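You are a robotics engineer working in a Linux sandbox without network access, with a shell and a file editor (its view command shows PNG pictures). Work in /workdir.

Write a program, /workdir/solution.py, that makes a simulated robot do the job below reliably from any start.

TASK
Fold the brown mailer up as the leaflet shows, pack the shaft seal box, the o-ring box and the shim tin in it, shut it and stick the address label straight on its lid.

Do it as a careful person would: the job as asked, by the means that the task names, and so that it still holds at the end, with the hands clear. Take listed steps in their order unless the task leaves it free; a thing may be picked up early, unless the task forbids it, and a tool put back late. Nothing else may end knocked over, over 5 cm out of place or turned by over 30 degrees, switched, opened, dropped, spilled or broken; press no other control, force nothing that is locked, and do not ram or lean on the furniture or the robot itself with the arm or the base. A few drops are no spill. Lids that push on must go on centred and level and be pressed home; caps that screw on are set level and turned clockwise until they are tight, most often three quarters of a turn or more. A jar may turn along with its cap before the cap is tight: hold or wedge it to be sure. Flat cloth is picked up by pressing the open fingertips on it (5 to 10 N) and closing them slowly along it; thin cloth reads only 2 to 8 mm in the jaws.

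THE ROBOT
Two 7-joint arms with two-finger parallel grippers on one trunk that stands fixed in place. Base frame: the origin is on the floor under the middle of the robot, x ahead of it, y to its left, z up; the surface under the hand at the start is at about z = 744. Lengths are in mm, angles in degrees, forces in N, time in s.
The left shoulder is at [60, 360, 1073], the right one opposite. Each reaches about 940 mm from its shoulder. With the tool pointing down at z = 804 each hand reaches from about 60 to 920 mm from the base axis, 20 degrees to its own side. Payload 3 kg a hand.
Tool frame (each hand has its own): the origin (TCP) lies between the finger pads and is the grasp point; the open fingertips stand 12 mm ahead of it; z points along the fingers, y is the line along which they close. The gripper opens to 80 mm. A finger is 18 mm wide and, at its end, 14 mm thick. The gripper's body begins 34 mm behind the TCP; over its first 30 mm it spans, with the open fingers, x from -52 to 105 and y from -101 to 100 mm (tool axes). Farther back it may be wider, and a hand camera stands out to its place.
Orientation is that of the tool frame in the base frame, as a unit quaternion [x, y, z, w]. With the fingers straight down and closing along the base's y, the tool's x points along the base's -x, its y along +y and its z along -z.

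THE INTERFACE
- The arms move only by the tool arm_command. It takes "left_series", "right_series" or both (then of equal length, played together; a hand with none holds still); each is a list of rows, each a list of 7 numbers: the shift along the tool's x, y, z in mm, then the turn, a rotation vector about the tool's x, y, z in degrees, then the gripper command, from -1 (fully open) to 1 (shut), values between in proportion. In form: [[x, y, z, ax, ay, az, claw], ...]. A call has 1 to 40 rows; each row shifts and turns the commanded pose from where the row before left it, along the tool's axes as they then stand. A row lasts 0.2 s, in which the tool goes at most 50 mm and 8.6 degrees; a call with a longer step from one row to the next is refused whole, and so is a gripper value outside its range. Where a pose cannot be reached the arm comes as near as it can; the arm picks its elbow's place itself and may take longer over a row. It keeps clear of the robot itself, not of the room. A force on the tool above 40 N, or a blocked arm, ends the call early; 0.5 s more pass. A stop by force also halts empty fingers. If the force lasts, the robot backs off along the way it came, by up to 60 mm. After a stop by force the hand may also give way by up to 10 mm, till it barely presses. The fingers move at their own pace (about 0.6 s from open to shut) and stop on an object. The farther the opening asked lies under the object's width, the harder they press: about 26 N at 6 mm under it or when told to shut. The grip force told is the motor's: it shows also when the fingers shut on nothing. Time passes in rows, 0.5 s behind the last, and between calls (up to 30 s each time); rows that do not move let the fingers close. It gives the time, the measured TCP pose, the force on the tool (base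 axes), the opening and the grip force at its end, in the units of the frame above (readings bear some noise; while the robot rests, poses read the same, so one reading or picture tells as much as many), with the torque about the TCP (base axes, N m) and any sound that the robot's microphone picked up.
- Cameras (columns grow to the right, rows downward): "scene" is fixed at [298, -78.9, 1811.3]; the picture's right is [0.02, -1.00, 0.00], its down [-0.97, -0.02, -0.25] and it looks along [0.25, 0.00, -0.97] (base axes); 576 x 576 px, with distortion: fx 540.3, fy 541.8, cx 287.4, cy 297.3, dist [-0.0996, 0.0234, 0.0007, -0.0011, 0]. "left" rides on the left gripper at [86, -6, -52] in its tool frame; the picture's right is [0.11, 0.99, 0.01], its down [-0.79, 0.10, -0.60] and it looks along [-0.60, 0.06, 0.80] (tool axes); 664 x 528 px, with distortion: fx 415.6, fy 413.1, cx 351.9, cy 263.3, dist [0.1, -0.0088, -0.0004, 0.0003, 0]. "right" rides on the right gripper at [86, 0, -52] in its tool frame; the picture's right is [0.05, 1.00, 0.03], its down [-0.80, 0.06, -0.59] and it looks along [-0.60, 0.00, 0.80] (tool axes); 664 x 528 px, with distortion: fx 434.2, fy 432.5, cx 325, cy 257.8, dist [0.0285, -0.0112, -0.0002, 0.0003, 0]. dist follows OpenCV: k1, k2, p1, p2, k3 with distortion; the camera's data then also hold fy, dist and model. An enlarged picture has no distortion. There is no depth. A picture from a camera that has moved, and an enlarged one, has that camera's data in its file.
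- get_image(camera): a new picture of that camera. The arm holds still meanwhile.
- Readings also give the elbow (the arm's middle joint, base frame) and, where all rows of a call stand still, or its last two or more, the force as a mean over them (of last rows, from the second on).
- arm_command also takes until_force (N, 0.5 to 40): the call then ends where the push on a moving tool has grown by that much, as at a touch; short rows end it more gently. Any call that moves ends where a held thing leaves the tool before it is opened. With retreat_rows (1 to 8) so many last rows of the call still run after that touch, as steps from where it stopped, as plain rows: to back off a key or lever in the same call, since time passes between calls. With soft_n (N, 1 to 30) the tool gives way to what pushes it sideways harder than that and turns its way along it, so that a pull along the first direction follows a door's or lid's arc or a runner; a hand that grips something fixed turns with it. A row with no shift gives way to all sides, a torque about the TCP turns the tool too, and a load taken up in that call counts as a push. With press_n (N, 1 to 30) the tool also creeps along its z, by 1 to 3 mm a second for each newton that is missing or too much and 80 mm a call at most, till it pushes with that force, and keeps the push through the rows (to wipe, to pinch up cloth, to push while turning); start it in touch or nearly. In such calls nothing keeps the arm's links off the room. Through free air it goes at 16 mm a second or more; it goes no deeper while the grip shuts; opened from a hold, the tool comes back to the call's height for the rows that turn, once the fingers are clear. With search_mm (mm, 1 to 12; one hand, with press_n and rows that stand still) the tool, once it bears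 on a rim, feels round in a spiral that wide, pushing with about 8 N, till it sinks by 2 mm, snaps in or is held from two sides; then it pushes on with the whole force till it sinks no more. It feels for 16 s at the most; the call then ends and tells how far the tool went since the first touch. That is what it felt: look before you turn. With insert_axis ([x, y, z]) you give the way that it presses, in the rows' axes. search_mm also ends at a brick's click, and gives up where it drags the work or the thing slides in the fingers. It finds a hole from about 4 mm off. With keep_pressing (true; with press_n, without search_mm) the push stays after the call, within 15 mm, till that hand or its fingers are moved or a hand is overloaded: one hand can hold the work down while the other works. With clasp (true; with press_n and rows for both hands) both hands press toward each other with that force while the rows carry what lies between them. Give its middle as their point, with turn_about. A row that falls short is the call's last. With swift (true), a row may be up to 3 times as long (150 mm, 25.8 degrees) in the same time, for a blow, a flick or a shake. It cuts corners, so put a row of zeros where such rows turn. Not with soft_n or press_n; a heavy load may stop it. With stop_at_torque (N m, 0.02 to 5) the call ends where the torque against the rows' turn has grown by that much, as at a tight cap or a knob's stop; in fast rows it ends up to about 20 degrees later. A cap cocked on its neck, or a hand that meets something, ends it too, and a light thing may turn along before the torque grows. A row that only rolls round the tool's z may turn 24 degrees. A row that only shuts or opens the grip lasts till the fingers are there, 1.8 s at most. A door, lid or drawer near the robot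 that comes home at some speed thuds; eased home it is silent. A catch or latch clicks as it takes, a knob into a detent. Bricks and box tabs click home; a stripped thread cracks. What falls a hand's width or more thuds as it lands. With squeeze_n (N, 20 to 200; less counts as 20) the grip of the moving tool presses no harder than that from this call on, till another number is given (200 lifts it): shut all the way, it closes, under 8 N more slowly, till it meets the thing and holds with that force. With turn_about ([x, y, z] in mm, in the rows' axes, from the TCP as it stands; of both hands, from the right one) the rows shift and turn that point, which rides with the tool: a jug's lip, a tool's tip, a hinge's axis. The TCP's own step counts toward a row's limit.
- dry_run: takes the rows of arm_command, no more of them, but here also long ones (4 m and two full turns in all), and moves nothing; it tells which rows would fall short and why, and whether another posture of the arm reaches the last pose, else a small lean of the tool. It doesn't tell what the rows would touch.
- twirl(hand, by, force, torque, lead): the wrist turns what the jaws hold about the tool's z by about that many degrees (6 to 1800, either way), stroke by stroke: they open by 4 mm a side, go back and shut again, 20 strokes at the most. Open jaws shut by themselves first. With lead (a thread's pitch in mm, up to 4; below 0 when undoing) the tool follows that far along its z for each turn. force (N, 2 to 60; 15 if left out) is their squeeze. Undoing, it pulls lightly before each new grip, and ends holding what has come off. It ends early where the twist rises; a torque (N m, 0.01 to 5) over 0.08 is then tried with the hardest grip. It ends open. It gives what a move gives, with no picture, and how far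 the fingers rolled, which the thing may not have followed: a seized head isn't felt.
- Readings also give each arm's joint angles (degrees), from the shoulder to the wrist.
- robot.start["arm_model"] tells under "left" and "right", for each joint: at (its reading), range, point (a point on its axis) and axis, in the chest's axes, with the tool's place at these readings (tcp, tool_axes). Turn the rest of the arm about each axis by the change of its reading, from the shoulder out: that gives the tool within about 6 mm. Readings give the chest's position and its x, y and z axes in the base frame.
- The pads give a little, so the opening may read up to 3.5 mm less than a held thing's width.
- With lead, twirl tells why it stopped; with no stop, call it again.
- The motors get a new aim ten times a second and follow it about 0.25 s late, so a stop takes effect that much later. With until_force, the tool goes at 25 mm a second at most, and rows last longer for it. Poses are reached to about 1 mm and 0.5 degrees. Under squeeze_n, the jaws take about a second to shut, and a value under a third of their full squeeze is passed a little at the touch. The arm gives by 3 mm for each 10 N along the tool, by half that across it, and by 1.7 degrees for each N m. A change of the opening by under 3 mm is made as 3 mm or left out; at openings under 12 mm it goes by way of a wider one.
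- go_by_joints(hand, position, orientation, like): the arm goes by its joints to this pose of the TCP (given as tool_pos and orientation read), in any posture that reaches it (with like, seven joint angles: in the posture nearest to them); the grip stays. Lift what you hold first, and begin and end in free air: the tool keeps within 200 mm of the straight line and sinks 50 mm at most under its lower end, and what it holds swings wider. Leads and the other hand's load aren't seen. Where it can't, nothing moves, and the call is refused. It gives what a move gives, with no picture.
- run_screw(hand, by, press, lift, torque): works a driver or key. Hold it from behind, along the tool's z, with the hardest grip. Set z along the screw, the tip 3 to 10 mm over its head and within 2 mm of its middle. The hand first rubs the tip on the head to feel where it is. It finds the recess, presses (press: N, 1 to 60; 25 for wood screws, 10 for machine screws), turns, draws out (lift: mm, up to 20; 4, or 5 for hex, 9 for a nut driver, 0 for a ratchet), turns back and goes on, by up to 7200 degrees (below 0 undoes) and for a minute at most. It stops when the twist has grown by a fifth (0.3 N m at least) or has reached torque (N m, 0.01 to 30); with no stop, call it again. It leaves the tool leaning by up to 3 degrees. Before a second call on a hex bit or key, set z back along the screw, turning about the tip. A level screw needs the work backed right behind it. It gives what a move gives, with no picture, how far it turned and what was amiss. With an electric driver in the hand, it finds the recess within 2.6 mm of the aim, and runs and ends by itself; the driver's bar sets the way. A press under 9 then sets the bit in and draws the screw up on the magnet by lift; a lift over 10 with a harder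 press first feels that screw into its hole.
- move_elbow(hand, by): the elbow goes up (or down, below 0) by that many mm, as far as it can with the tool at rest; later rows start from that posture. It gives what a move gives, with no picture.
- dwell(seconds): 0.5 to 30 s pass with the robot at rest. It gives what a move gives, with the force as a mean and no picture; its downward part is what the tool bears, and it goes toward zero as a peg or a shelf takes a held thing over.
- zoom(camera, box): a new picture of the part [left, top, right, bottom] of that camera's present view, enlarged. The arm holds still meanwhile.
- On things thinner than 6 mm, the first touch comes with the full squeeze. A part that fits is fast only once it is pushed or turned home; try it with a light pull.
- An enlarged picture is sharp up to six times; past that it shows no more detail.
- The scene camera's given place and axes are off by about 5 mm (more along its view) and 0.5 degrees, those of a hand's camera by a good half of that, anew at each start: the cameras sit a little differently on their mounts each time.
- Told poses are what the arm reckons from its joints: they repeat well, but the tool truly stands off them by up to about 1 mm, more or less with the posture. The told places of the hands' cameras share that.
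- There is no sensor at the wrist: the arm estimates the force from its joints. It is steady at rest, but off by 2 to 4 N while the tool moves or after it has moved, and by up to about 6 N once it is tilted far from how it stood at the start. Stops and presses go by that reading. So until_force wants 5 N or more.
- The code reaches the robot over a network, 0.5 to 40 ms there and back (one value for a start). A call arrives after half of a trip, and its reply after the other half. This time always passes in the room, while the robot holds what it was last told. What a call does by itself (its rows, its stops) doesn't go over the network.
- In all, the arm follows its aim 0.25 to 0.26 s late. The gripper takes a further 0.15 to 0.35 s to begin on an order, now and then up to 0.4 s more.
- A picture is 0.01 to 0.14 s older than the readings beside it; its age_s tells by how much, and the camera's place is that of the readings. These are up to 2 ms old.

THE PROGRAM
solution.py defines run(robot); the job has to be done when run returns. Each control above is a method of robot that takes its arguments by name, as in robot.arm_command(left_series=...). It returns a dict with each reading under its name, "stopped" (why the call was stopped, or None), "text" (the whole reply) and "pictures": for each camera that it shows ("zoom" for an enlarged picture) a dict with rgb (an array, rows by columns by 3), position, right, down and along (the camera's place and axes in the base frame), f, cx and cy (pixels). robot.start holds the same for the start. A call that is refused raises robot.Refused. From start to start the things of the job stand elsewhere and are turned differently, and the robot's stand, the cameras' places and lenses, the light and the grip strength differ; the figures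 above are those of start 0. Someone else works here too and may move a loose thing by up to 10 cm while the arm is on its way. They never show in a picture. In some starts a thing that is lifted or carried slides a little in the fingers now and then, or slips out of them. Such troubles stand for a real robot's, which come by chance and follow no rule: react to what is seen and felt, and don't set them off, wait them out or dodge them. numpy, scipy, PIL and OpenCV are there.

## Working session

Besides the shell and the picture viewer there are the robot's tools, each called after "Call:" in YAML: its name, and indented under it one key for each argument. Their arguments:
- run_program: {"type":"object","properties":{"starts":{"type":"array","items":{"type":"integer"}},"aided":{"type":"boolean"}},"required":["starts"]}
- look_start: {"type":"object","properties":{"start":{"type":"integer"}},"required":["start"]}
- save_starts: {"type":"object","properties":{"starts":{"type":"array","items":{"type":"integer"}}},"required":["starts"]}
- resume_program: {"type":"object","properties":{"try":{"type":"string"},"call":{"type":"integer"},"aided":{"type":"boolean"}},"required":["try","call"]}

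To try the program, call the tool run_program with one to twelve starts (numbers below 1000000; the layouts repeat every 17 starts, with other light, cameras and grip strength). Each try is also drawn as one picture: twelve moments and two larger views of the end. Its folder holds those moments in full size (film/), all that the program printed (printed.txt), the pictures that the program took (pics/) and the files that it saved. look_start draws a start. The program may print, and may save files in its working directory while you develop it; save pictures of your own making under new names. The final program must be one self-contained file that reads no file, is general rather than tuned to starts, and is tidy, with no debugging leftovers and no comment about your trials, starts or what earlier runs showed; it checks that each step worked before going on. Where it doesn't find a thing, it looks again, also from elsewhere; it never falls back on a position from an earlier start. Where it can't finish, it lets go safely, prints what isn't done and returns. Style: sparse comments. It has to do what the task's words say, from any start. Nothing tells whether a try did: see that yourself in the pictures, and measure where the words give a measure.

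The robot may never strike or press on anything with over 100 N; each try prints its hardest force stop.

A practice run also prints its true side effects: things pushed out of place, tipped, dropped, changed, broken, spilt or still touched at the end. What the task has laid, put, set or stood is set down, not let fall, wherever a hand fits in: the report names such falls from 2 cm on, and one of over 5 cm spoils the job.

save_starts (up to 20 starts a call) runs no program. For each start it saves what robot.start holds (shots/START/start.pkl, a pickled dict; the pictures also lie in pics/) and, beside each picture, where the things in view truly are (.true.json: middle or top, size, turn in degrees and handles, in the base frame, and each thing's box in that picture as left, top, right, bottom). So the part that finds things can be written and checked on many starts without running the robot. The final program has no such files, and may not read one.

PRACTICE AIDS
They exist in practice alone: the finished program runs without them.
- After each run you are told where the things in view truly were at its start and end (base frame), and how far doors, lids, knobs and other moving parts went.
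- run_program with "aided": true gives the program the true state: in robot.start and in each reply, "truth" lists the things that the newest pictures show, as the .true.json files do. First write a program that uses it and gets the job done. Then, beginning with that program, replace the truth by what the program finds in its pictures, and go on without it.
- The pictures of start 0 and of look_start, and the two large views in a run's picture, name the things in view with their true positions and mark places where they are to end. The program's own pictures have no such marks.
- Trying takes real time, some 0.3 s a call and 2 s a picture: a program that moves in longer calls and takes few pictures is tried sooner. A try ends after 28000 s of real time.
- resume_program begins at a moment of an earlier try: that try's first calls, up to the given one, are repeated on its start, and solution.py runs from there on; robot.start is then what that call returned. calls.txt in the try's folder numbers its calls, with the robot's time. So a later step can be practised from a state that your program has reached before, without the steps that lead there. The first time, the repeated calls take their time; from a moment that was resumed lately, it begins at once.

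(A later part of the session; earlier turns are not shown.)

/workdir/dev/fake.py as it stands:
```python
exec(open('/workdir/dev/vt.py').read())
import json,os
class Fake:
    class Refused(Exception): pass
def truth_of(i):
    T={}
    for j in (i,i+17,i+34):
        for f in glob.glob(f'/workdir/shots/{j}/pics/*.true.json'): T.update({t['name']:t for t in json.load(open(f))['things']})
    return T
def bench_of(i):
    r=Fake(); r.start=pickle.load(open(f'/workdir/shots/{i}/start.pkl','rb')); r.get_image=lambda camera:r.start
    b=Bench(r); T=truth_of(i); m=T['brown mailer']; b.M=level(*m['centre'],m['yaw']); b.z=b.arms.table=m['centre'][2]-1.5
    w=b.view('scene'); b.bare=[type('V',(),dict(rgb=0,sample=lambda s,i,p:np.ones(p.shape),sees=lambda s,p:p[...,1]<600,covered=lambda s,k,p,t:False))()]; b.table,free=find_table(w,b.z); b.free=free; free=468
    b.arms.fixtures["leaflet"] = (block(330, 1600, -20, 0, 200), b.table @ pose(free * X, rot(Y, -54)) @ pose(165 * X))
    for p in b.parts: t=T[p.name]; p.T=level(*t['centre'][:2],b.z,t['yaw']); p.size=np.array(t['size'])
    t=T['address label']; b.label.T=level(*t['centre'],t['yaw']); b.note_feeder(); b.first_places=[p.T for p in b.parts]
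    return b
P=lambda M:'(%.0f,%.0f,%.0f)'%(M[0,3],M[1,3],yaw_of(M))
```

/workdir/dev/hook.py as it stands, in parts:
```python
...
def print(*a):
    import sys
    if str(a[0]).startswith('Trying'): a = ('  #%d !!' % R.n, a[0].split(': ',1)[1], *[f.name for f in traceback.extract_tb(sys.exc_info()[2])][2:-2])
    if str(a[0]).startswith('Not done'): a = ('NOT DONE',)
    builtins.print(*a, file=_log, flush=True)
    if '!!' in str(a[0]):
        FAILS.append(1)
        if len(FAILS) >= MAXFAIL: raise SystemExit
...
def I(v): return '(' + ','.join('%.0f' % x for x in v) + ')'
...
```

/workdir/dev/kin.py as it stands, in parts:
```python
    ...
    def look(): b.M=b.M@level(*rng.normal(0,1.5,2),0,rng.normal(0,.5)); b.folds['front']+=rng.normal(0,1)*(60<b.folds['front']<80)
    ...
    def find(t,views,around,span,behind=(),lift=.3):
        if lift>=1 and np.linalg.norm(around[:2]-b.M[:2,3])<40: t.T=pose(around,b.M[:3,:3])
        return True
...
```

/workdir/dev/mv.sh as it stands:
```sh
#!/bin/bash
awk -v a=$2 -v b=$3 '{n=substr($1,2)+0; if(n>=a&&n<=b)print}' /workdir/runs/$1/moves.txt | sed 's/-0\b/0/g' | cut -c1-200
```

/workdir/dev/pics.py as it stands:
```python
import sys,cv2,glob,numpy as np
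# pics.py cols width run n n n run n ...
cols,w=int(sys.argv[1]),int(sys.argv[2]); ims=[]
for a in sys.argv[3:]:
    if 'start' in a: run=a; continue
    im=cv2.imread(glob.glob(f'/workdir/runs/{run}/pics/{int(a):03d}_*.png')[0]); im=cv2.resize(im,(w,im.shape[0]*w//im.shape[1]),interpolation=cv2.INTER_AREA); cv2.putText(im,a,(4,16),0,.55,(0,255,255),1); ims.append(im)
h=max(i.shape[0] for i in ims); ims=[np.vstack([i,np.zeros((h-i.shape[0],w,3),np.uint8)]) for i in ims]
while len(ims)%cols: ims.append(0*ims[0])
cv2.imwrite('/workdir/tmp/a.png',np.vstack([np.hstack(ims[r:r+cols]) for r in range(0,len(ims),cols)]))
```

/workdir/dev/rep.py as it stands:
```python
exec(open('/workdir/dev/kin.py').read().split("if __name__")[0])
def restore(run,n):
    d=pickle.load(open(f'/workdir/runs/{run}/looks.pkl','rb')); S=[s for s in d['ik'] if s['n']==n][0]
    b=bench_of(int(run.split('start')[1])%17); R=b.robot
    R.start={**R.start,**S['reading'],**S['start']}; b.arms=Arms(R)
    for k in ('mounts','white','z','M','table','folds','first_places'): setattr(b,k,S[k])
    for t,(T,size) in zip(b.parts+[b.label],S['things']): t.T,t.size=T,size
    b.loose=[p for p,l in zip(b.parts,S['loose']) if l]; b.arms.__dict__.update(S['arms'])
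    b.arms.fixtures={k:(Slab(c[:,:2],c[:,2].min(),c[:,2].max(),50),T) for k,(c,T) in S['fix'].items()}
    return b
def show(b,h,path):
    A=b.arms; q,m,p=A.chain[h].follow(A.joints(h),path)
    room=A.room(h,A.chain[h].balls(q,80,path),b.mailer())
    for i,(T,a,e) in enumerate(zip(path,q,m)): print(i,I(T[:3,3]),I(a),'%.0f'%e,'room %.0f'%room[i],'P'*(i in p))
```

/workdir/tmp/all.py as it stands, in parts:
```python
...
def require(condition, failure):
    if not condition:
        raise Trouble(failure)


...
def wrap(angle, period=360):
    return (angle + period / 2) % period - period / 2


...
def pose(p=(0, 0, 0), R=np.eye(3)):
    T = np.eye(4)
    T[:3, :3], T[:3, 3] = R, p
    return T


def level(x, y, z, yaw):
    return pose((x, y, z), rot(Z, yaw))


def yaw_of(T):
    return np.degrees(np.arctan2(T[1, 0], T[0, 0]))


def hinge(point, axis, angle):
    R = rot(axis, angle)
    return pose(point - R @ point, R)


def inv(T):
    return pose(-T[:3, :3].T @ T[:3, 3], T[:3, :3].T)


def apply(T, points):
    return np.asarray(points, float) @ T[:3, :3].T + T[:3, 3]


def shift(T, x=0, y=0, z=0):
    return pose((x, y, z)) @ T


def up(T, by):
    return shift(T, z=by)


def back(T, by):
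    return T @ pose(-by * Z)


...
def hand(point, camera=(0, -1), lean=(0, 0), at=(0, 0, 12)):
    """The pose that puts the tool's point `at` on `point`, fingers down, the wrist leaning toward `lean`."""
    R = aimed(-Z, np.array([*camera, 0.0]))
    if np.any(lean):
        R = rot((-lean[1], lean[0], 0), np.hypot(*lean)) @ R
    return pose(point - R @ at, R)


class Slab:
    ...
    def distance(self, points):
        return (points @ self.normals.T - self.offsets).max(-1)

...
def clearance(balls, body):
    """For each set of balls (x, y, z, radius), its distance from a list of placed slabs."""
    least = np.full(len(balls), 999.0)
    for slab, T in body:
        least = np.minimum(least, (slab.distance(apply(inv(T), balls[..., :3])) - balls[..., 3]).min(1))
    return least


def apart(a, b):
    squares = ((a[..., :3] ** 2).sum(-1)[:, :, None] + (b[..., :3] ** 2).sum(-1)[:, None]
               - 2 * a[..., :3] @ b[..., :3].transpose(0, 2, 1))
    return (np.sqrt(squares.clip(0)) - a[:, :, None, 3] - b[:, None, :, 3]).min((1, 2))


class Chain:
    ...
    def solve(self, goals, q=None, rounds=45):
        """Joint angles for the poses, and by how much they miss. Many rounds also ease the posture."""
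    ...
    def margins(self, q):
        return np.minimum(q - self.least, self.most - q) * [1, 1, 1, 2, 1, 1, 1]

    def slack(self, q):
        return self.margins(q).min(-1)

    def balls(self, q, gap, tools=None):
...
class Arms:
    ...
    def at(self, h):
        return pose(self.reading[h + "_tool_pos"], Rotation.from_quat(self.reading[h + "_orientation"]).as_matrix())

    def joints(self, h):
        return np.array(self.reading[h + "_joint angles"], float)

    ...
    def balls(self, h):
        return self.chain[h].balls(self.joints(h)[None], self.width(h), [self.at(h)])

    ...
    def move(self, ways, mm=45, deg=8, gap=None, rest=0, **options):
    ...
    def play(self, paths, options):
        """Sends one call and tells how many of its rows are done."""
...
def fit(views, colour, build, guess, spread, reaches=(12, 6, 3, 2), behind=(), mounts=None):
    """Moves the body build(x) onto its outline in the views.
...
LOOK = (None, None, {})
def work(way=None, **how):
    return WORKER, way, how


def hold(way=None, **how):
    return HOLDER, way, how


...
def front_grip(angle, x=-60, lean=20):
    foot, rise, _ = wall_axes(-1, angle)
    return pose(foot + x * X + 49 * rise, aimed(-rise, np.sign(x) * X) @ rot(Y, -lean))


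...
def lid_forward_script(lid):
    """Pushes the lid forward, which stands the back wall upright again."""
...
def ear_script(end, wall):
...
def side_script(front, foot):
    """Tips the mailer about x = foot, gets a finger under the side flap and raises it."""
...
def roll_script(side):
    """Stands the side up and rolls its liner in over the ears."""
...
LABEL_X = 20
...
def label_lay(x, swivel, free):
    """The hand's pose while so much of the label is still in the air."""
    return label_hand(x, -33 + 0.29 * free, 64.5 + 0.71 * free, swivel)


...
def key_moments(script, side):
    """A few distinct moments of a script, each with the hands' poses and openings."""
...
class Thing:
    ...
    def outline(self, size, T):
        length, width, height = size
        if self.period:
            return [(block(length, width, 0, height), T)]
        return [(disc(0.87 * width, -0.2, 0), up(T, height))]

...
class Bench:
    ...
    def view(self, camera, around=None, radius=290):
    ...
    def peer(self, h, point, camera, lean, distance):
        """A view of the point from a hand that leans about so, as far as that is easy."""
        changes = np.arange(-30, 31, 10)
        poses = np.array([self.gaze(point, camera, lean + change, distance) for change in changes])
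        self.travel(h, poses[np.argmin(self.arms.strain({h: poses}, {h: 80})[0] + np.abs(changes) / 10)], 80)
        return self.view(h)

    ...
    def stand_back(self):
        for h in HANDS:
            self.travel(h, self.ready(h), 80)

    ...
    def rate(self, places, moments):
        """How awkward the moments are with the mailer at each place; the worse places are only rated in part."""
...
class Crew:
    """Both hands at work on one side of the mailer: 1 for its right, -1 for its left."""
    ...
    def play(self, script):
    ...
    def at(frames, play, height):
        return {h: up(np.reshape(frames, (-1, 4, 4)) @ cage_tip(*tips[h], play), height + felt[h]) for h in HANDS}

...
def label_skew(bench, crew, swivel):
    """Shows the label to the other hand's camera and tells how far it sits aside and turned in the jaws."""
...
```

View /workdir/tmp/a.png

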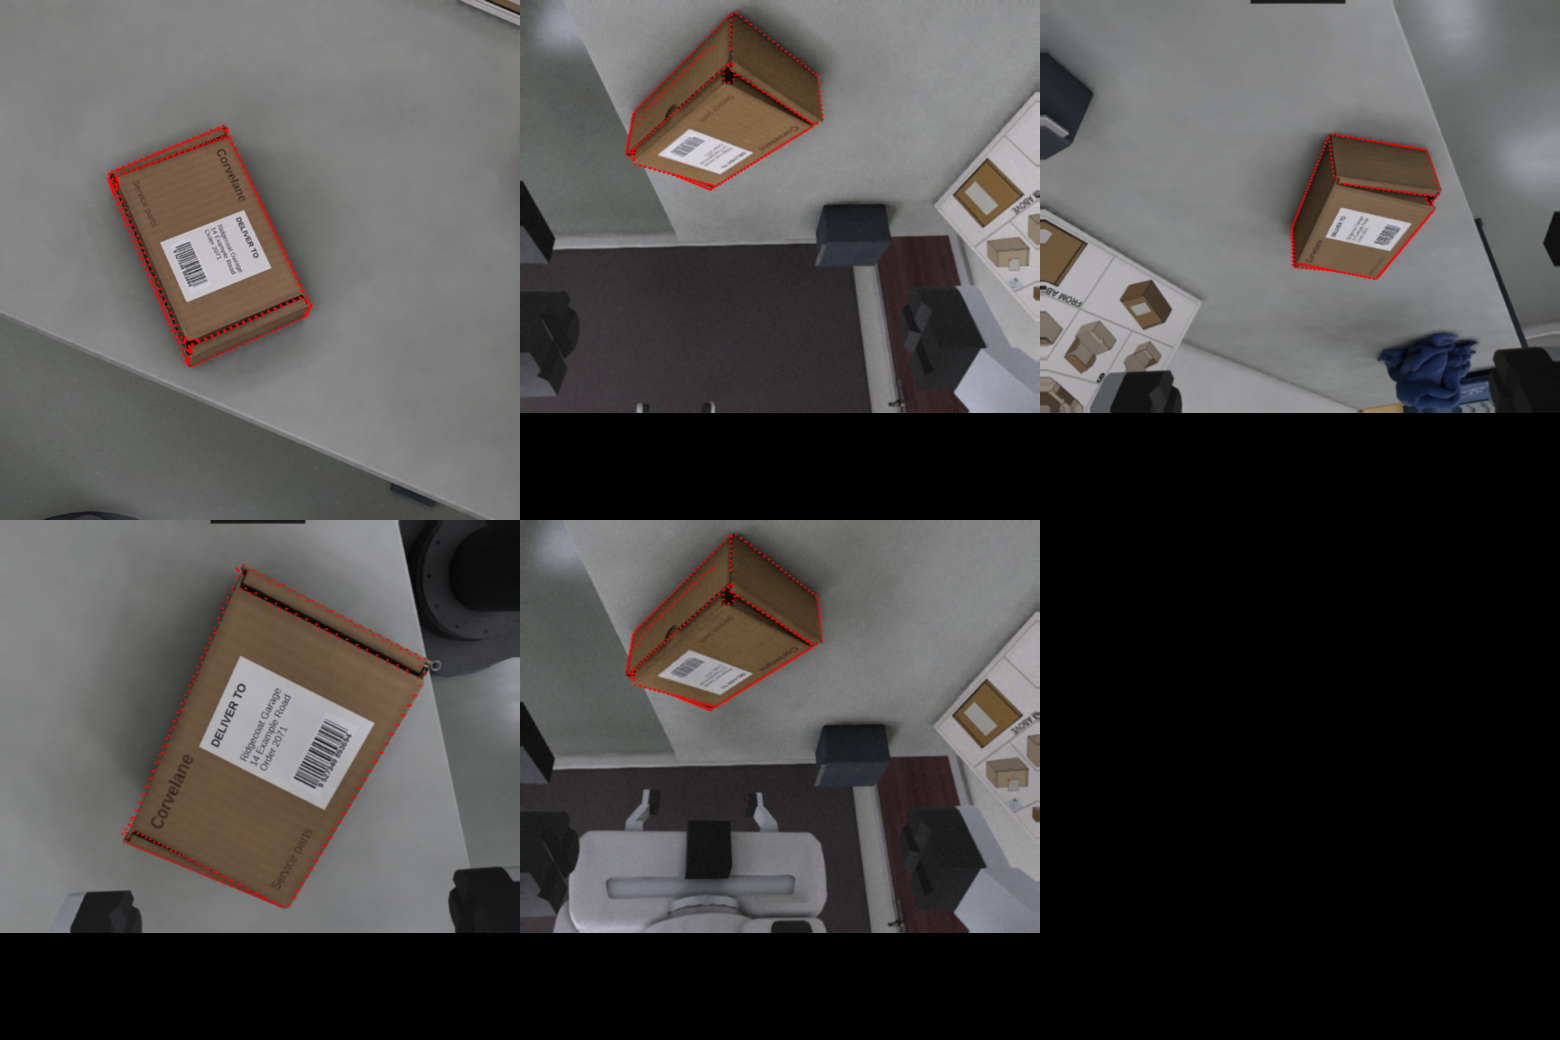

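```bash
cd /workdir && dev/ed <<'EOF'
@@@
def label_script(x, swivel):
...
    return script + [hold(up(pin, 70))]
===
def dab(x, y):
    return hand((x, y, 63.5), (-1, 1), (-10, 10), (9, 0, 12))


def label_script(x, y, swivel):
    """Lands the label's far end on the lid, pins it there, lets go and presses it down along its length."""
    high, landed, low = (shift(label_lay(x, swivel, free), y=y) for free in (71, 68, 21))
    pin = hand((x - 4, y + 24, 63.5), (-1, 1), (-30, 25), (9, 0, 12))
    loose = low @ pose(-5 * Y)
    script = [work(up(high, 30), gap=0, far=True), hold(back(pin, 150), gap=0, far=True), LOOK,
              work([up(high, 30), up(high, 6)], mm=20), work([landed, low], mm=4, rest=1),
              hold([back(pin, 150), up(pin, 12)], mm=25), hold(up(pin, -4), mm=4, rest=2),
              work(loose, gap=12, rest=4), work(shift(loose, 0, -30), mm=3),
              work([shift(loose, 0, -60), hand((170, -100, 170), (1, 0), (0, -20))])]
    spots = [pin] + [dab(x, along) for along in (10, -5, -20, -34)]
    for last, spot in zip(spots, spots[1:]):
        script += [hold([up(last, 10), up(spot, 10)], mm=15), hold(up(spot, -4), mm=4, rest=2)]
    return script + [hold(up(spots[-1], 70))]


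def wedge_script(x):
    """Presses the lid down and draws it forward, so that its tuck flap jams behind the front wall."""
    spot = dab(x, -34)
    return [hold(up(spot, 70), gap=0, far=True), hold(up(spot, 25)),
            hold([up(spot, -4), shift(spot, 0, -4, -4)], mm=4, rest=3), hold(shift(spot, 0, -4, 70), mm=15)]
@@@
    labelling = key_moments(label_script(LABEL_X * side, swivel), side)
===
    labelling = key_moments(label_script(LABEL_X * side, 0, swivel), side)
@@@
    """Shows the label to the other hand's camera and tells how far it sits aside and turned in the jaws."""
===
    """Shows the label to the other hand's camera and tells how far it sits aside, ahead and turned in the jaws."""
@@@
            return x[0], x[3]
===
            return x[[0, 1, 3]]
@@@
    aside, turned = label_skew(bench, crew, swivel)
    crew.play(label_script(side * (LABEL_X - aside), swivel - side * turned))
===
    aside, ahead, turned = label_skew(bench, crew, swivel)
    crew.play(label_script(side * (LABEL_X - aside), np.clip(1 - ahead, -12, 12), swivel - side * turned))
@@@
def check_label(bench):
...
    require((np.abs(offset[:2]) < (50, 14)).all() and abs(wrap(turn[2], 180)) < 5, "the label is askew")
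===
def press_home(bench):
    """Wedges the lid and measures the label on it, whose slope tells whether the lid stays down."""
    label, (side, _) = bench.label, bench.label.grip

    def build(x):
        return label.outline(label.size, bench.M @ hinge(59 * Y + 63 * Z, X, -x[3]) @ level(x[0], x[1], 64.5, x[2]))

    Crew(bench, side).play(wedge_script(side * LABEL_X))
    bench.stand_back()
    bench.look()
    top, label.colour = apply(bench.M, (LABEL_X, 0, 64.5)), whiteness
    views = [bench.peer("right", top, (0, -1), -15, 240), bench.view("left")]
    require(label.find(views, top, (120, 120), lift=3), "the label is not seen on the lid")
    seen = inv(bench.M) @ label.T
    x, y, turn, gape = fit(views, whiteness, build, (*seen[:2, 3], yaw_of(seen), 0), (9, 9, 5, 8), (12, 8, 5, 3, 2))[0]
    require(gape < 1, "the lid springs up")
    require(abs(x) < 50 and abs(y) < 14 and abs(wrap(turn, 180)) < 5, "the label is askew")
@@@
            ("see that the label is straight", check_label)]
===
            ("press the lid home with the label straight on it", press_home)]
@@@
_check_label = check_label
def check_label(b):
    try: _check_label(b)
===
_press_home = press_home
def press_home(b):
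    try: _press_home(b)
@@@
    return r
_press_home
===
    if colour is whiteness and len(r[0]) == 4: print('  #%d on lid' % R.n, r[0], '%.2f %d' % r[1:])
    return r
_press_home
EOF
grep -n "check_label\|label_script\|label_skew" dev/*.py src/*.py; sed -n 1,200p dev/kin.py | cut -c1-220
```

```text
src/d_scripts.py:294:def label_script(x, y, swivel):
src/f_job.py:226:    labelling = key_moments(label_script(LABEL_X * side, 0, swivel), side)
src/f_job.py:282:def label_skew(bench, crew, swivel):
src/f_job.py:307:    aside, ahead, turned = label_skew(bench, crew, swivel)
src/f_job.py:308:    crew.play(label_script(side * (LABEL_X - aside), np.clip(1 - ahead, -12, 12), swivel - side * turned))
exec(open('/workdir/dev/fake.py').read())
import traceback; V=os.environ.get('V'); exec(os.environ.get('PRE',''))
def I(v): return '('+','.join('%d'%round(x) for x in v)+')'
def raw(c,q,p):
    o=[]
    for T in p: (q,),(m,)=c.solve([T],q,3); o.append((q,m))
    return map(np.array,zip(*o))
def sim(i,last=99):
    b=bench_of(i); r=b.robot; A=b.arms; rd=dict(r.start); out=[]; st=dict(slack=99,room=99,rows=0,miss=0,m2=0); hold_w=[3]
    def put(h,q):
        T=A.chain[h].forward(q[None])[0][0]; rd[h+'_joint angles']=q; rd[h+'_tool_pos']=T[:3,3]; rd[h+'_orientation']=Rotation.from_matrix(T[:3,:3]).as_quat()
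    def cmd(**k):
        rd.update(stopped=None,text='',heard='click')
        paths={}
        for h in HANDS:
            if h+'_series' in k:
                T=A.aim[h]; p=[]
                for row in k[h+'_series']: T=T@nudge(np.array(row[:6])); p.append(T)
                paths[h]=p
        pass
        for h,p in paths.items():
            q,m=raw(A.chain[h],A.joints(h),p); put(h,q[-1]); sl=A.chain[h].slack(q); j=sl.argmin(); L=inv(b.M)@p[j]
            if sl[j]<st['slack']: st['slack']=sl[j]; st['sw']='%s%s%s z%s q%s M%s'%(h[0],'T'*('travel' in [f.name for f in traceback.extract_stack()]),I(L[:3,3]),I(10*L[:2,2]),I(q[j]),P(b.M))
            st['miss']=max(st['miss'],m.max())
            T2=A.chain[h].forward(q)[0]; m=np.array([np.linalg.norm(np.concatenate(step(a,c))*[1,1,1,5,5,5]) for a,c in zip(T2,p)])
            if m.max()>st['m2']:
                j=m.argmax(); st['m2']=m.max(); L=inv(b.M)@p[j]; fr=[f.name for f in traceback.extract_stack()]
                st['what']='%s%s %s cam%s z%s q%s'%(h[0],'T' if 'travel' in fr else '',I(L[:3,3]),I(10*L[:2,0]),I(10*L[:2,2]),I(q[j]))
            rd[h+'_grip_width']=max(A.gap[h],hold_w[0] if h=='left' else 3)
        st['rows']+=len(p)+2.5
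        return dict(rd)
    def gbj(hand,position,orientation,like): put(hand,np.array(like)); out.append('J'); return dict(rd)
    def me(hand,by):
        c=A.chain[hand]; q=A.joints(hand); T,Pp,Ax=c.forward(q[None]); T=T[0]; goal=Pp[0,3,2]+by; st['el']=st.get('el',0)+1
        for k in range(60):
            Tq,Pp,Ax=c.forward(q[None]); n=np.linalg.svd(np.dstack([np.cross(Ax,Tq[:,None,:3,3]-Pp)/300,Ax])[0].T)[2][-1]
            qs=np.array([q,q+4*n,q-4*n]); j=np.abs(c.forward(qs)[1][:,3,2]-goal).argmin()
            if j==0 or (qs[j]>c.high).any() or (qs[j]<c.low).any(): break
            q=c.solve([T],qs[j],3)[0][0]
        if V=='e': out.append('\n e%s %.0f %s->%s'%(hand[0],by,I(A.joints(hand)),I(q)))
        put(hand,q); return dict(rd)
    rng=np.random.default_rng(i+int(os.environ.get('SEED',0))*100)
    def look(): b.M=b.M@level(*rng.normal(0,1.5,2),0,rng.normal(0,.5)); b.folds['front']+=rng.normal(0,1)*(60<b.folds['front']<80)
    r.move_elbow=me; A.feel=lambda t:(A.move({h:[T] for h,T in t.items()}),dict.fromkeys(t,0))[1]
    r.arm_command=cmd; r.go_by_joints=gbj; b.look=look; b.view=lambda *a:None
    def find(t,views,around,span,behind=(),lift=.3):
        if lift>=1 and np.linalg.norm(around[:2]-b.M[:2,3])<40: t.T=pose(around,b.M[:3,:3])
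        return True
    Thing.find=find; globals()['fit']=lambda *a,**k:(np.zeros(5),1,99)
    og=b.grasp
    def grasp(p,l): o=og(p,l); hold_w[0]=o[2]; return o
    b.grasp=grasp; osd=b.release
    def sd(*a): osd(*a); hold_w[0]=3; out.append('a')
    omr=b.make_room
    def mr(balls,margin):
        omr(balls,margin); c=min([clearance(balls.reshape(1,-1,4),p.body())[0] for p in b.loose]+[99])
        if c<margin: out.append(' LEFT%.0f '%c)
    b.make_room=mr; opk=b.pick
    def pk(p,*a):
        o=opk(p,*a)
        if not o: out.append('HEM')
        return o
    b.pick=pk
    b.release=sd; orr=b.route
    def route(g): return orr(g)
    obp=b.best_place
    def bp(*a):
        o=obp(*a)
        if o[1]>25 or V: out.append(' c%.0f%s'%(o[1],P(o[0])))
        return o
    b.best_place=bp; osw=A.sweep
    def sw(paths):
        balls,room=osw(paths); j=room.argmin()
        if room[j]<st['room']:
            st['room']=room[j]; who='arms'
            for h in paths:
                for k,f in A.fixtures.items():
                    if clearance(balls[h][j:j+1],[f])[0]<=room[j]+1e-6: who=k+str(int(np.argmin(f[0].distance(apply(inv(f[1]),balls[h][j,:,:3]))-balls[h][j,:,3])))
            st['who']=who+('T' if 'travel' in [f.name for f in traceback.extract_stack()] else '')+''.join(h[0]+I((inv(b.M)@(paths[h][j] if h in paths else A.aim[h]))[:3,3]) for h in HANDS)
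        return balls,room
    A.sweep=sw
    b.route=route; b.overview(); b.stand_back()
    def survey(b):
        for h,s in OUTWARD.items():
            for a in (((-1, 0), -20, 380), ((0, s), -10, 280), ((0.9, 0.44 * s), -15, 340)): b.peer(h,apply(b.M,(0,60,0)),*a)
            b.travel(h,b.ready(h))
        b.travel('right',hand(apply(b.M,(0,90,51.5)),(-1,-1)),0); b.stand_back(); b.peer("left", (590, 490, b.z), (-0.7, 0.7), -25, 480); b.stand_back()
    Bench.survey=survey
    for k,(name,act,*d) in list(enumerate(plan(b)))[:last+1]:
        st.update(slack=99,room=99,miss=0,m2=0); out.append(f'.{k}')
        try: act(b,*d)
        except Trouble as e:
            out.append('FAIL %s %s'%(e,[(f.name,f.lineno) for f in traceback.extract_tb(e.__traceback__)][1:-2])+st['who']); break
        if st['m2']>4: out.append('\n    miss%.0f %s'%(st['m2'],st['what']))
        elif st['slack']<4: out.append('\n    sl %s'%st['sw'])
        if st['room']<5: out.append(' r%.0f %s '%(st['room'],st['who']))
    print(i,'t%.0f e%d'%(st['rows']/5,st.get('el',0)),''.join(out),flush=True)
if __name__=='__main__':
    for i in eval(sys.argv[1]): sim(i,int(sys.argv[2]) if len(sys.argv)>2 else 99)
```

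```bash
cd /workdir && sed -i "s/globals()\['fit'\]=lambda \*a,\*\*k:(np.zeros(5),1,99)/globals()['fit']=lambda *a,**k:(np.zeros(len(a[3])),1,99)/" dev/kin.py && grep -h "STOP\|!!" runs/086*/log.txt | cut -c1-200; grep -l STOP runs/086*/log.txt; echo; dev/mv.sh 086_start105 88 96; echo; dev/mv.sh 086_start107 94 102; echo; dev/mv.sh 086_start109 111 124
```

```text
  #139 STOP row 8 (right hand): 40 N 
  #93 STOP row 6 (left hand): 46 N 
  #99 STOP row 7 (right hand): 61 N 
  #355 STOP row 7 (left hand): 40 N 
  #116 STOP row 4 (left hand): 40 N 
  #121 STOP row 3 (left hand): 40 N 
  #221 STOP row 10 (right hand): 44 N 
  #223 STOP row 4 (right hand): 40 N 
  #324 STOP row 3 (left hand): the held thing left the tool
runs/086_start104/log.txt
runs/086_start105/log.txt
runs/086_start107/log.txt
runs/086_start109/log.txt
runs/086_start110/log.txt
runs/086_start118/log.txt

#88 move_elbow l(101,249,48) f(-1,0,1) g0 j31 R(-168,-82,48) f(0,1,2) g0 j47 M(1,-1,0)/0 t0 
#92  L(100,249,8) f(0,0,2) g0 j33 R(-167,-82,8) f(0,1,1) g0 j44 M(0,-1,0)/0 t0 
#93  L(102,249,0) f(0,-1,2) g10 j33 R(-168,-82,-1) f(1,0,2) g0 j44 M(0,-1,0)/0 t0 
#94  L(100,248,-1) f(0,7,21) g0 j33 R(-168,-82,-1) f(-6,-1,16) g0 j44 M(0,-1,0)/0 t0 
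#95  L(100,247,-1) f(-1,-1,2) g0 j33 R(-167,-82,0) f(0,0,1) g0 j44 M(0,-1,0)/0 t0 
#96  L(133,208,-1) f(-1,-1,2) g0 j39 R(-251,60,0) f(-1,-1,0) g0 j19 M(-67,39,0)/-29 t0 

#94 move_elbow l(-160,82,48) f(1,0,1) g0 j47 R(160,-81,49) f(-1,0,-1) g0 j11 M(0,0,0)/0 t0 
#98  L(-160,82,9) f(0,0,0) g0 j44 R(160,-82,9) f(-2,-1,0) g0 j17 M(1,0,0)/0 t0 
#99  L(-160,82,-1) f(-1,1,-1) g0 j43 R(160,-81,-1) f(-2,1,0) g1 j19 M(1,0,0)/0 t0 
#100  L(-160,82,-2) f(-2,-1,10) g0 j43 R(160,-81,-2) f(2,2,16) g0 j19 M(1,0,0)/0 t0 
#101  L(-160,81,-1) f(0,1,0) g0 j43 R(160,-81,0) f(-1,1,0) g0 j19 M(1,0,0)/0 t0 
#102  L(-92,-32,0) f(0,-1,0) g0 j34 R(250,8,0) f(0,-2,0) g0 j12 M(77,-10,0)/32 t0 

#111  L(-6,25,12) f(3,2,0) g80 j22 r(55,-103,99) f(3,4,1) g80 j26 M(-1,0,0)/0 t0 
#112  L(-7,26,4) f(-3,0,17) g80 j22 r(55,-103,99) f(2,4,1) g80 j26 M(-1,0,0)/0 t0 
#113  l(-7,26,4) f(-3,0,17) g80 j22 R(55,-85,8) f(3,1,-1) g80 j41 M(-1,0,0)/0 t0 
#114  l(-7,27,4) f(-3,1,17) g80 j22 R(55,-76,37) f(3,0,-4) g80 j40 M(0,1,0)/1 t0 F25
#115  l(-7,27,4) f(-2,2,16) g79 j22 R(54,-36,57) f(2,-2,0) g80 j45 M(0,2,0)/1 t0 F72
#116  l(-6,28,5) f(0,2,3) g79 j22 R(55,-37,54) f(2,1,-1) g80 j43 M(0,6,1)/3 t1 F64
#117  L(-7,28,4) f(-1,4,22) g79 j21 R(51,-38,50) f(0,0,-2) g80 j38 M(-1,7,0)/4 t0 F59
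#118  l(-7,28,4) f(-1,5,22) g79 j21 R(52,-47,46) f(0,-1,-2) g60 j39 M(-1,7,0)/4 t0 
#119  l(-7,28,4) f(-1,5,22) g79 j21 R(51,-56,43) f(-2,-2,0) g41 j39 M(-1,7,0)/4 t0 
#120  l(-7,28,4) f(-1,4,22) g79 j21 R(52,-65,39) f(0,0,-1) g20 j39 M(-1,7,0)/4 t0 
#121  l(-6,27,5) f(-1,0,2) g80 j22 R(51,-70,38) f(0,4,5) g3 j40 M(1,6,0)/2 t0 F66
#122  L(-6,27,4) f(0,1,18) g79 j21 R(51,-72,38) f(-5,7,11) g3 j40 M(1,5,0)/2 t0 
#123  L(-231,79,149) f(-1,0,1) g80 j35 r(52,-72,38) f(2,4,14) g3 j40 M(3,4,0)/2 t0 
#124  l(-231,79,150) f(-2,0,2) g80 j35 R(55,-47,40) f(0,4,14) g3 j35 M(5,2,0)/1 t0 F105
```

```bash
cd /workdir && dev/mv.sh 086_start104 136 141; echo; dev/mv.sh 086_start107 352 357; echo; dev/mv.sh 086_start110 217 225; (OMP_NUM_THREADS=1 python3 dev/kin.py "[3]" &  OMP_NUM_THREADS=1 python3 dev/kin.py "[7]"; wait)
```

```text
#136  l(-36,238,68) f(-1,-2,-2) g80 j16 R(56,-85,94) f(-1,3,0) g50 j42 M(0,-2,7)/0 t7 
#137  l(-36,238,68) f(-1,-2,-2) g80 j16 R(45,-9,123) f(1,1,0) g80 j30 M(0,-3,7)/0 t7 
#138  l(-36,238,68) f(-1,-2,-2) g80 j16 R(46,-9,29) f(0,1,1) g80 j21 M(1,-3,7)/0 t7 
#139  l(-36,238,68) f(-1,-1,-2) g80 j16 R(45,-8,5) f(-1,-1,3) g80 j19 M(0,-2,1)/0 t1 B7 L6 sR0
#140  L(-36,238,68) f(-1,-2,-2) g80 j16 R(45,-8,3) f(5,0,20) g80 j19 M(0,-2,0)/0 t0 B9
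#141  L(-54,-13,179) f(-5,-2,2) g80 j21 r(45,-8,3) f(3,0,20) g80 j19 M(1,-1,0)/0 t0 B95 L9

#352  L(-98,-20,23) f(8,-1,2) g45 j37 r(54,-60,38) f(-7,1,6) g3 j33 M(-4,-1,0)/1 t0 rL98
#353  L(-90,-20,23) f(7,-1,1) g30 j37 r(54,-60,38) f(-7,1,6) g3 j34 M(-4,-1,0)/0 t0 
#354  L(-90,-19,25) f(0,0,6) g13 j36 r(54,-60,38) f(-6,1,6) g3 j34 M(-3,0,0)/0 t0 rL71 iL102
#355  L(-91,-19,21) f(-1,1,0) g11 j37 r(54,-60,38) f(0,2,-1) g3 j33 M(-2,0,0)/0 t0 rL70 iL108
#356  L(-91,-19,21) f(-6,0,18) g10 j37 R(55,-59,38) f(-5,2,9) g3 j33 M(-2,0,0)/0 t0 iL110
#357  L(-90,-20,23) f(0,1,-1) g16 j37 r(55,-59,38) f(-3,1,10) g3 j34 M(-2,0,0)/0 t0 rL73 iL100

#218  l(-56,-62,39) f(-2,-2,14) g3 j23 R(236,-96,231) f(1,3,1) g80 j36 M(0,-1,0)/0 t0 
#219 move_elbow l(-56,-62,39) f(-2,-2,14) g3 j23 R(236,-96,232) f(1,0,-1) g80 j44 M(0,-1,0)/0 t0 
#220  l(-56,-62,39) f(-2,-2,16) g3 j23 R(206,-103,131) f(1,1,-1) g80 j44 M(0,-1,0)/0 t0 
#221  l(-56,-62,39) f(-1,-1,-1) g3 j22 R(197,-103,36) f(1,0,-1) g80 j39 M(0,-1,0)/0 t0 
#222  L(-56,-62,39) f(-6,-1,17) g3 j22 R(176,-100,30) f(-1,0,2) g80 j40 M(0,-1,0)/0 t0 
#223  l(-56,-62,39) f(-1,0,-1) g3 j22 R(177,-75,30) f(-1,0,1) g80 j41 M(0,-1,0)/0 t0 
#224  L(-55,-62,39) f(-3,-1,19) g3 j22 R(106,-32,33) f(-1,0,-3) g80 j39 M(0,-1,0)/0 t0 feR152
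#225  l(-55,-62,39) f(-4,-1,18) g3 j22 R(207,-26,114) f(1,1,0) g80 j48 M(0,-1,0)/0 t0 feR84
7 t727 e48 JJ.0.1a.2 c47(500,160,-90) c38(500,160,-90).3.4.5.6.7.8a.9a.10a.11.12.13
3 t825 e59 JJ.0.1a.2 c60(410,-20,-90) c60(410,40,-90) c43(440,220,-90) c34(410,40,-75) c33(410,40,-75)a
    sl lT(-294,-114,100) z(-2,-2) q(-90,52,93,161,-71,69,10) M(383,-16,-105).3.4.5.6.7.8a.9a.10a.11.12.13
```

```bash
cd /workdir && grep -n "^ *22[13]\b" runs/086_start110/calls.txt | cut -c1-400; grep -n "route\|^\[" runs/086_start110/log.txt | head -20; cat > tmp/t2.py <<'EOF'
exec(open('/workdir/dev/rep.py').read())
for n in (221,222,223):
    b=restore('086_start110',n); A=b.arms
    B=A.balls('right')
    print(n,P(b.M),I(A.at('right')[:3,3]),I(A.joints('right')),{k:(round(clearance(B,[f])[0]),int(np.argmin(f[0].distance(apply(inv(f[1]),B[0,:,:3]))-B[0,:,3]))) for k,f in A.fixtures.items()},apart(B,A.balls('left')), P(b.label.T))
EOF
python3 tmp/t2.py; ls runs/086_start110/pics | head -100 | tr '\n' ' '
```

```text
221:221 331.2 s arm_command
223:223 335.6 s arm_command
1:[0] #0 t0 
3:[1] #53 t80 (310,35,6) z743.4
4:  #53 route (428,190,-91) -> (404,116,-94)
10:[2] #129 t191 
11:  #129 route (410,116,-91) -> (440,130,-90)
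14:[3] #187 t289 
15:  #187 route (438,130,-90) -> (530,160,-90)
16:  #204 route (530,159,-90) -> (500,160,-75)
23:[4] #283 t453 
24:  #283 route (501,161,-75) -> (500,70,-105)
28:[5] #365 t587 
29:  #365 route (501,70,-105) -> (501,70,-105)
31:[6] #392 t627 
32:  #392 route (503,71,-105) -> (503,71,-105)
36:[7] #418 t666 
37:  #418 route (502,70,-105) -> (620,40,-90)
40:[8] #447 t711 
42:[9] #471 t739 
44:[10] #493 t765 
47:[11] #517 t790 
221 (501,161,-75) (452,-57,792) (-32,50,61,133,-74,39,69) {'stand': (63, 23), 'leaflet': (278, 3), 'feeder': (-1, 6), 'label': (2, 6)} [130.9] (458,-198,-79)
222 (501,161,-75) (450,-36,787) (-28,51,60,131,-74,40,71) {'stand': (63, 23), 'leaflet': (275, 3), 'feeder': (-6, 6), 'label': (23, 6)} [109.7] (458,-198,-79)
223 (501,161,-75) (474,-31,787) (-27,53,59,127,-72,41,68) {'stand': (63, 23), 'leaflet': (255, 3), 'feeder': (-6, 6), 'label': (23, 6)} [107.1] (458,-198,-79)
000_left.json 000_left.png 000_right.json 000_right.png 000_scene.json 000_scene.png 015_scene.json 015_scene.png 025_zoom.json 025_zoom.png 026_left.json 026_left.png 027_right.json 027_right.png 031_left.json 031_left.png 034_left.json 034_left.png 039_left.json 039_left.png 046_right.json 046_right.png 049_right.json 049_right.png 051_right.json 051_right.png 063_left.json 063_left.png 070_left.json 070_left.png 085_left.json 085_left.png 104_zoom.json 104_zoom.png 105_left.json 105_left.png 106_right.json 106_right.png 117_zoom.json 117_zoom.png 118_left.json 118_left.png 119_right.json 119_right.png 127_zoom.json 127_zoom.png 128_left.json 128_left.png 129_right.json 129_right.png 154_zoom.json 154_zoom.png 155_left.json 155_left.png 156_right.json 156_right.png 159_zoom.json 159_zoom.png 160_left.json 160_left.png 161_right.json 161_right.png 168_zoom.json 168_zoom.png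 169_left.json 169_left.png 170_right.json 170_right.png 192_zoom.json 192_zoom.png 193_left.json 193_left.png 194_right.json 194_right.png 197_zoom.json 197_zoom.png 198_left.json 198_left.png 199_right.json 199_right.png 219_zoom.json 219_zoom.png 220_left.json 220_left.png 221_right.json 221_right.png 225_zoom.json 225_zoom.png 226_left.json 226_left.png 227_right.json 227_right.png 234_zoom.json 234_zoom.png 235_left.json 235_left.png 236_right.json 236_right.png 243_zoom.json 243_zoom.png 
```

```bash
cd /workdir && cat dev/kall.sh; V=1 OMP_NUM_THREADS=1 python3 dev/kin.py "[8]" 4; python3 dev/pics.py 3 520 086_start110 234 235 236
```

```text
#!/bin/bash
cd /workdir; export OMP_NUM_THREADS=1
python3 dev/kin.py "range(0,9)" $1 > tmp/k1.txt 2>&1 &
python3 dev/kin.py "range(9,17)" $1 > tmp/k2.txt 2>&1; wait; cat tmp/k1.txt tmp/k2.txt | cut -c1-330
8 t478 e28 J.0.1 c0(405,164,-93) c63(423,19,-73)aa.2 c49(470,130,-90) c92(530,190,-105) c14(440,130,-90) c38(440,190,-90) c14(440,130,-90).3 c1(500,130,-105) c71(500,160,-75)a r-10 feeder13l(-57,-59,45)r(179,-11,55) .4 c1(500,130,-105)a
```

View /workdir/tmp/a.png

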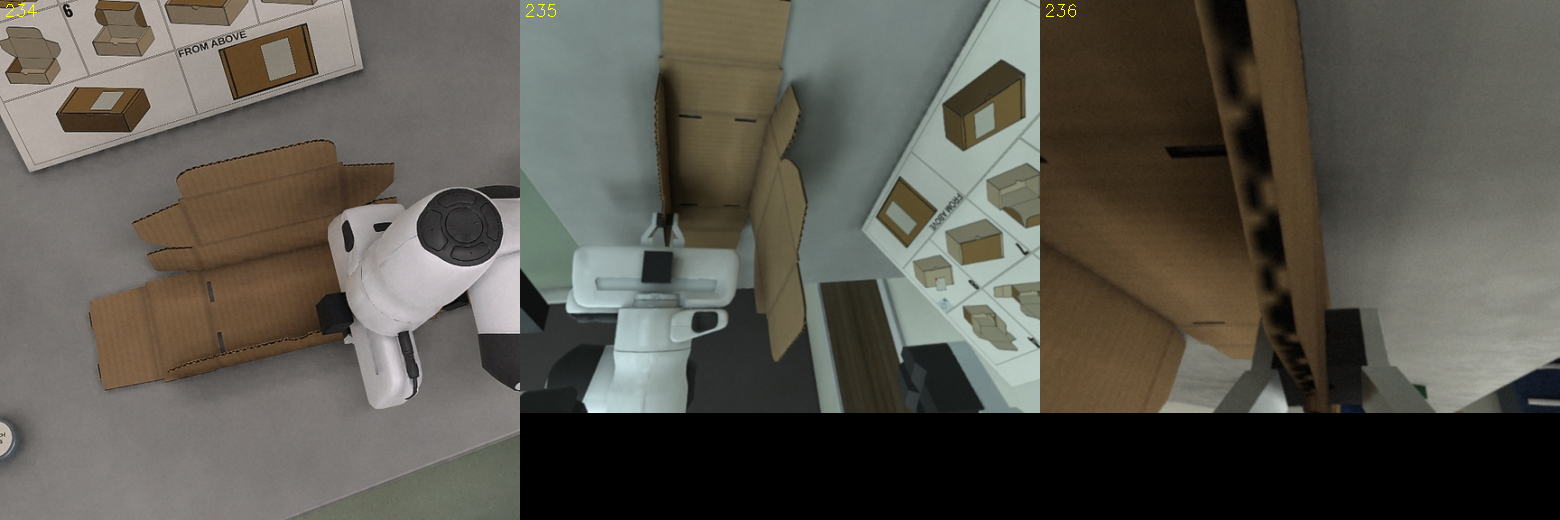

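```bash
cd /workdir && cat > tmp/t2.py <<'EOF'
exec(open('/workdir/dev/rep.py').read())
b=restore('086_start110',218); A=b.arms
front=87
plan_=ear_script(-1, 88) + ear_script(1, 88) + side_script(front, -226) + roll_script(48)+lid_forward_script(4)
mom=key_moments([hold(front_grip(front), gap=0)] + plan_, 1)
print(len(mom), P(b.table), P(b.label.T))
for x,y,yaw in ((500,160,-75),(500,190,-75),(500,220,-75),(500,250,-75),(530,220,-75),(470,220,-75),(500,220,-90),(500,250,-90),(470,220,-90),(530,220,-90),(500,220,-60),(470,220,-60),(500,190,-90),(500,190,-105)):
    M=level(x,y,b.z+1.5,yaw); o=[]
    for poses,gaps in mom:
        for h,T in poses.items():
            q,miss=A.chain[h].solve([M@T],rounds=30); B=A.chain[h].balls(q,gaps[h],[M@T])
            sl=A.chain[h].slack(q)[0]; c=((20-sl).clip(0)/3)**2+10*(miss[0]-1).clip(0,10)
            o.append((c,'%s%s j%d=%.0f m%.0f'%(h[0],I(T[:3,3]),A.chain[h].margins(q).argmin(),q[0,A.chain[h].margins(q).argmin()],miss[0])))
            for k,f in A.fixtures.items():
                cl=clearance(B,[f])[0]; o.append((((30-cl).clip(0)/6)**2,'%s%s %s%.0f'%(h[0],I(T[:3,3]),k,cl)))
    o.sort(reverse=True)
    print((x,y,yaw),'%.0f'%b.rate(M[None],mom)[0],' | '.join('%.0f %s'%e for e in o[:4]))
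EOF
OMP_NUM_THREADS=1 python3 tmp/t2.py
```

```text
26 (310,35,6) (458,-198,-79)
(500, 160, -75) 75 43 r(214,-10,38) feeder-9 | 37 r(198,-103,42) feeder-6 | 33 r(177,-46,44) feeder-4 | 25 r(237,-12,72) feeder-0
(500, 190, -75) 74 62 r(48,152,273) j3=40 m0 | 28 r(214,-10,38) feeder-2 | 26 r(198,-103,42) feeder-0 | 8 r(237,-12,72) feeder13
(500, 220, -75) 778 744 r(48,152,273) j3=14 m15 | 226 r(48,152,213) j3=31 m4 | 18 r(214,-10,38) feeder4 | 8 r(237,-12,72) feeder13
(500, 250, -75) 1195 883 r(48,152,213) j3=10 m23 | 801 r(48,152,273) j3=12 m33 | 7 l(-65,-62,63) j3=156 m0 | 2 r(106,21,31) j6=104 m0
(530, 220, -75) 1128 832 r(48,152,213) j3=11 m27 | 761 r(48,152,273) j3=13 m37 | 14 r(155,148,39) leaflet8 | 1 r(198,-103,42) feeder23
(470, 220, -75) 84 30 r(48,152,273) j3=44 m0 | 23 l(-65,-62,63) j3=159 m0 | 16 r(214,-10,38) feeder6 | 13 l(-60,-62,49) j3=157 m0
(500, 220, -90) 136 134 r(106,21,31) j6=119 m10 | 13 r(214,-10,38) feeder8 | 11 r(158,20,35) j6=109 m0 | 8 r(237,-12,72) feeder13
(500, 250, -90) 148 144 r(106,21,31) j6=119 m14 | 22 r(48,152,273) j3=45 m0 | 10 r(158,20,35) j6=108 m0 | 1 l(-65,-62,63) j3=154 m0
(470, 220, -90) 161 144 r(106,21,31) j6=119 m15 | 20 r(158,20,35) j6=113 m0 | 15 l(-65,-62,63) j3=158 m0 | 8 l(-60,-62,49) j3=156 m0
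(530, 220, -90) 76 57 r(48,152,273) j3=41 m0 | 44 r(106,21,31) j6=119 m0 | 21 r(214,-10,38) feeder2 | 8 r(237,-12,72) feeder13
(500, 220, -60) 1206 765 r(48,152,213) j3=13 m42 | 709 r(48,152,273) j3=15 m52 | 554 r(155,148,39) j3=20 m25 | 209 r(165,148,139) j3=36 m15
(470, 220, -60) 1041 749 r(48,152,213) j3=14 m21 | 692 r(48,152,273) j3=15 m31 | 68 r(155,148,39) j3=40 m0 | 25 l(-65,-62,63) j3=160 m0
(500, 190, -90) 94 73 r(214,-10,38) feeder-21 | 57 r(106,21,31) j6=119 m2 | 11 r(214,-10,38) label10 | 11 r(158,20,35) j6=109 m0
(500, 190, -105) 351 144 r(237,-12,72) j6=119 m38 | 144 r(214,-14,137) j6=119 m12 | 144 r(164,-13,83) j6=119 m14 | 144 r(158,20,35) j6=119 m34
```

```bash
cd /workdir && dev/ed <<'EOF'
@@@
            cost += ((30 - clearance(balls[h], self.fixtures.values())).clip(0) / 6) ** 2
===
            room = clearance(balls[h], self.fixtures.values())
            cost += ((30 - room).clip(0) / 6) ** 2 + 4 * (4 - room).clip(0)
@@@
        self.move({h: [up(T, -5)] for h, T in tools.items()}, mm=3, rest=2)
===
        self.move({h: [up(T, -5)] for h, T in tools.items()}, mm=1.5, rest=2)
EOF
cp tmp/k1.txt tmp/k1_old.txt; cp tmp/k2.txt tmp/k2_old.txt; timeout 570 dev/kall.sh
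```

```text
0 t716 e33 JJ.0.1.2a.3aa.4.5.6.7.8a.9a.10a.11.12.13
1 t771 e45 J.0.1aaa
    sl l(-166,-81,40) z(0,0) q(-94,36,64,160,-86,32,5) M(404,222,-105).2 c31(440,40,-90) c34(440,70,-90)a.3.4.5.6.7.8a.9a.10a.11.12.13
2 t726 e44 J.0.1.2.3aaa.4.5.6.7.8a.9a.10a.11.12.13
3 t825 e59 JJ.0.1a.2 c60(410,-20,-90) c60(410,40,-90) c43(440,220,-90) c34(410,40,-75) c33(410,40,-75)a
    sl lT(-294,-114,100) z(-2,-2) q(-90,52,93,161,-71,69,10) M(383,-16,-105).3.4.5.6.7.8a.9a.10a.11.12.13
4 t741 e47 JJ.0.1.2 c50(410,-50,-90) c51(410,-20,-90) c43(410,-20,-90) c43(380,10,-75) c50(410,-50,-90).3aaa.4.5.6.7.8a.9a.10a.11.12.13
5 t741 e43 JJ.0.1aaa.2.3.4.5.6.7.8a.9a.10a.11.12.13
6 t738 e39 JJ.0.1.2a.3aa.4.5.6.7.8a.9a.10a.11.12.13
7 t727 e48 JJ.0.1a.2 c47(500,160,-90) c38(500,160,-90).3.4.5.6.7.8a.9a.10a.11.12.13
8 t749 e46 J.0.1 c63(423,19,-73)aa.2 c49(470,130,-90) c92(530,190,-105) c38(440,190,-90).3 c79(530,220,-90)a
    miss10 r (106,21,31) cam(-2,-9) z(-1,5) q(11,52,36,102,-92,33,119).4.5.6.7.8a
    sl l(-244,-214,124) z(0,0) q(-115,48,94,160,-70,52,-85) M(619,160,-89).9a.10a.11.12.13
9 t748 e42 J.0.1aaa.2 c31(440,40,-90) c31(440,40,-90).3a.4.5.6.7.8a.9a.10a.11.12.13
10 t734 e41 JJ.0.1.2a.3aa.4a.5.6.7.8a.9a.10a.11.12.13
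11 t710 e35 JJ.0.1.2 c46(590,130,-105)aa.3 c35(590,100,-90).4.5.6.7.8a.9a.10a.11.12.13
12 t732 e47 JJ.0.1a.2a.3.4a.5.6.7.8a.9a.10a.11.12.13
13 t720 e27 JJ.0.1aa r1 label13l(-160,81,10)r(165,-84,10) .2.3a.4.5.6.7.8a.9a.10a.11.12.13
14 t717 e36 JJ.0.1a.2.3aa.4.5.6.7.8a.9a.10a.11.12.13
15 t705 e41 J.0.1.2 c34(500,100,-90) c38(470,130,-90).3 c44(530,190,-90)a
    sl r(106,21,31) z(-1,5) q(-13,71,63,108,-112,54,116) M(528,192,-90).4.5.6.7.8a.9a.10a
    sl l(-260,-117,123) z(0,0) q(-124,63,93,162,-78,65,-166) M(565,222,-73).11.12.13
16 t698 e33 JJ.0.1a.2 c61(590,-110,-105) c46(500,310,-105).3.4.5.6.7.8a.9a.10a.11.12.13
```

```bash
cd /workdir && awk 'length>120 {print FILENAME": "FNR": "$0}' src/*.py
```

```text
src/b_arms.py: 256:         if np.abs(postures[2] - postures[0]).max() > min(chain.slack(postures[0]) - 12, 14) and (first - start) * (end - start) > 0:
src/d_scripts.py: 152:         return pose(foot + 89.7 * X + 40 * (c * X + s * inward) + (33 - 3 * end) * rise + clear * behind - R @ [0, 47, 12], R)
src/e_bench.py: 282:         cost = ((25 - clearance(outline, self.arms.fixtures.values())).clip(0) / 4) ** 2 + ((20 - floor).clip(0) / 6) ** 2
src/e_bench.py: 415:                       *([pose(t * (spot - part.T[:3, 3])) @ self.arms.aim["left"] for spot in spots] for t in (0.5, 1))):
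src/f_job.py: 242:             room = np.minimum(clearance(balls, [bench.arms.fixtures["stand"]]), apart(balls, bench.arms.chain[OTHER[h]].shoulder))
```

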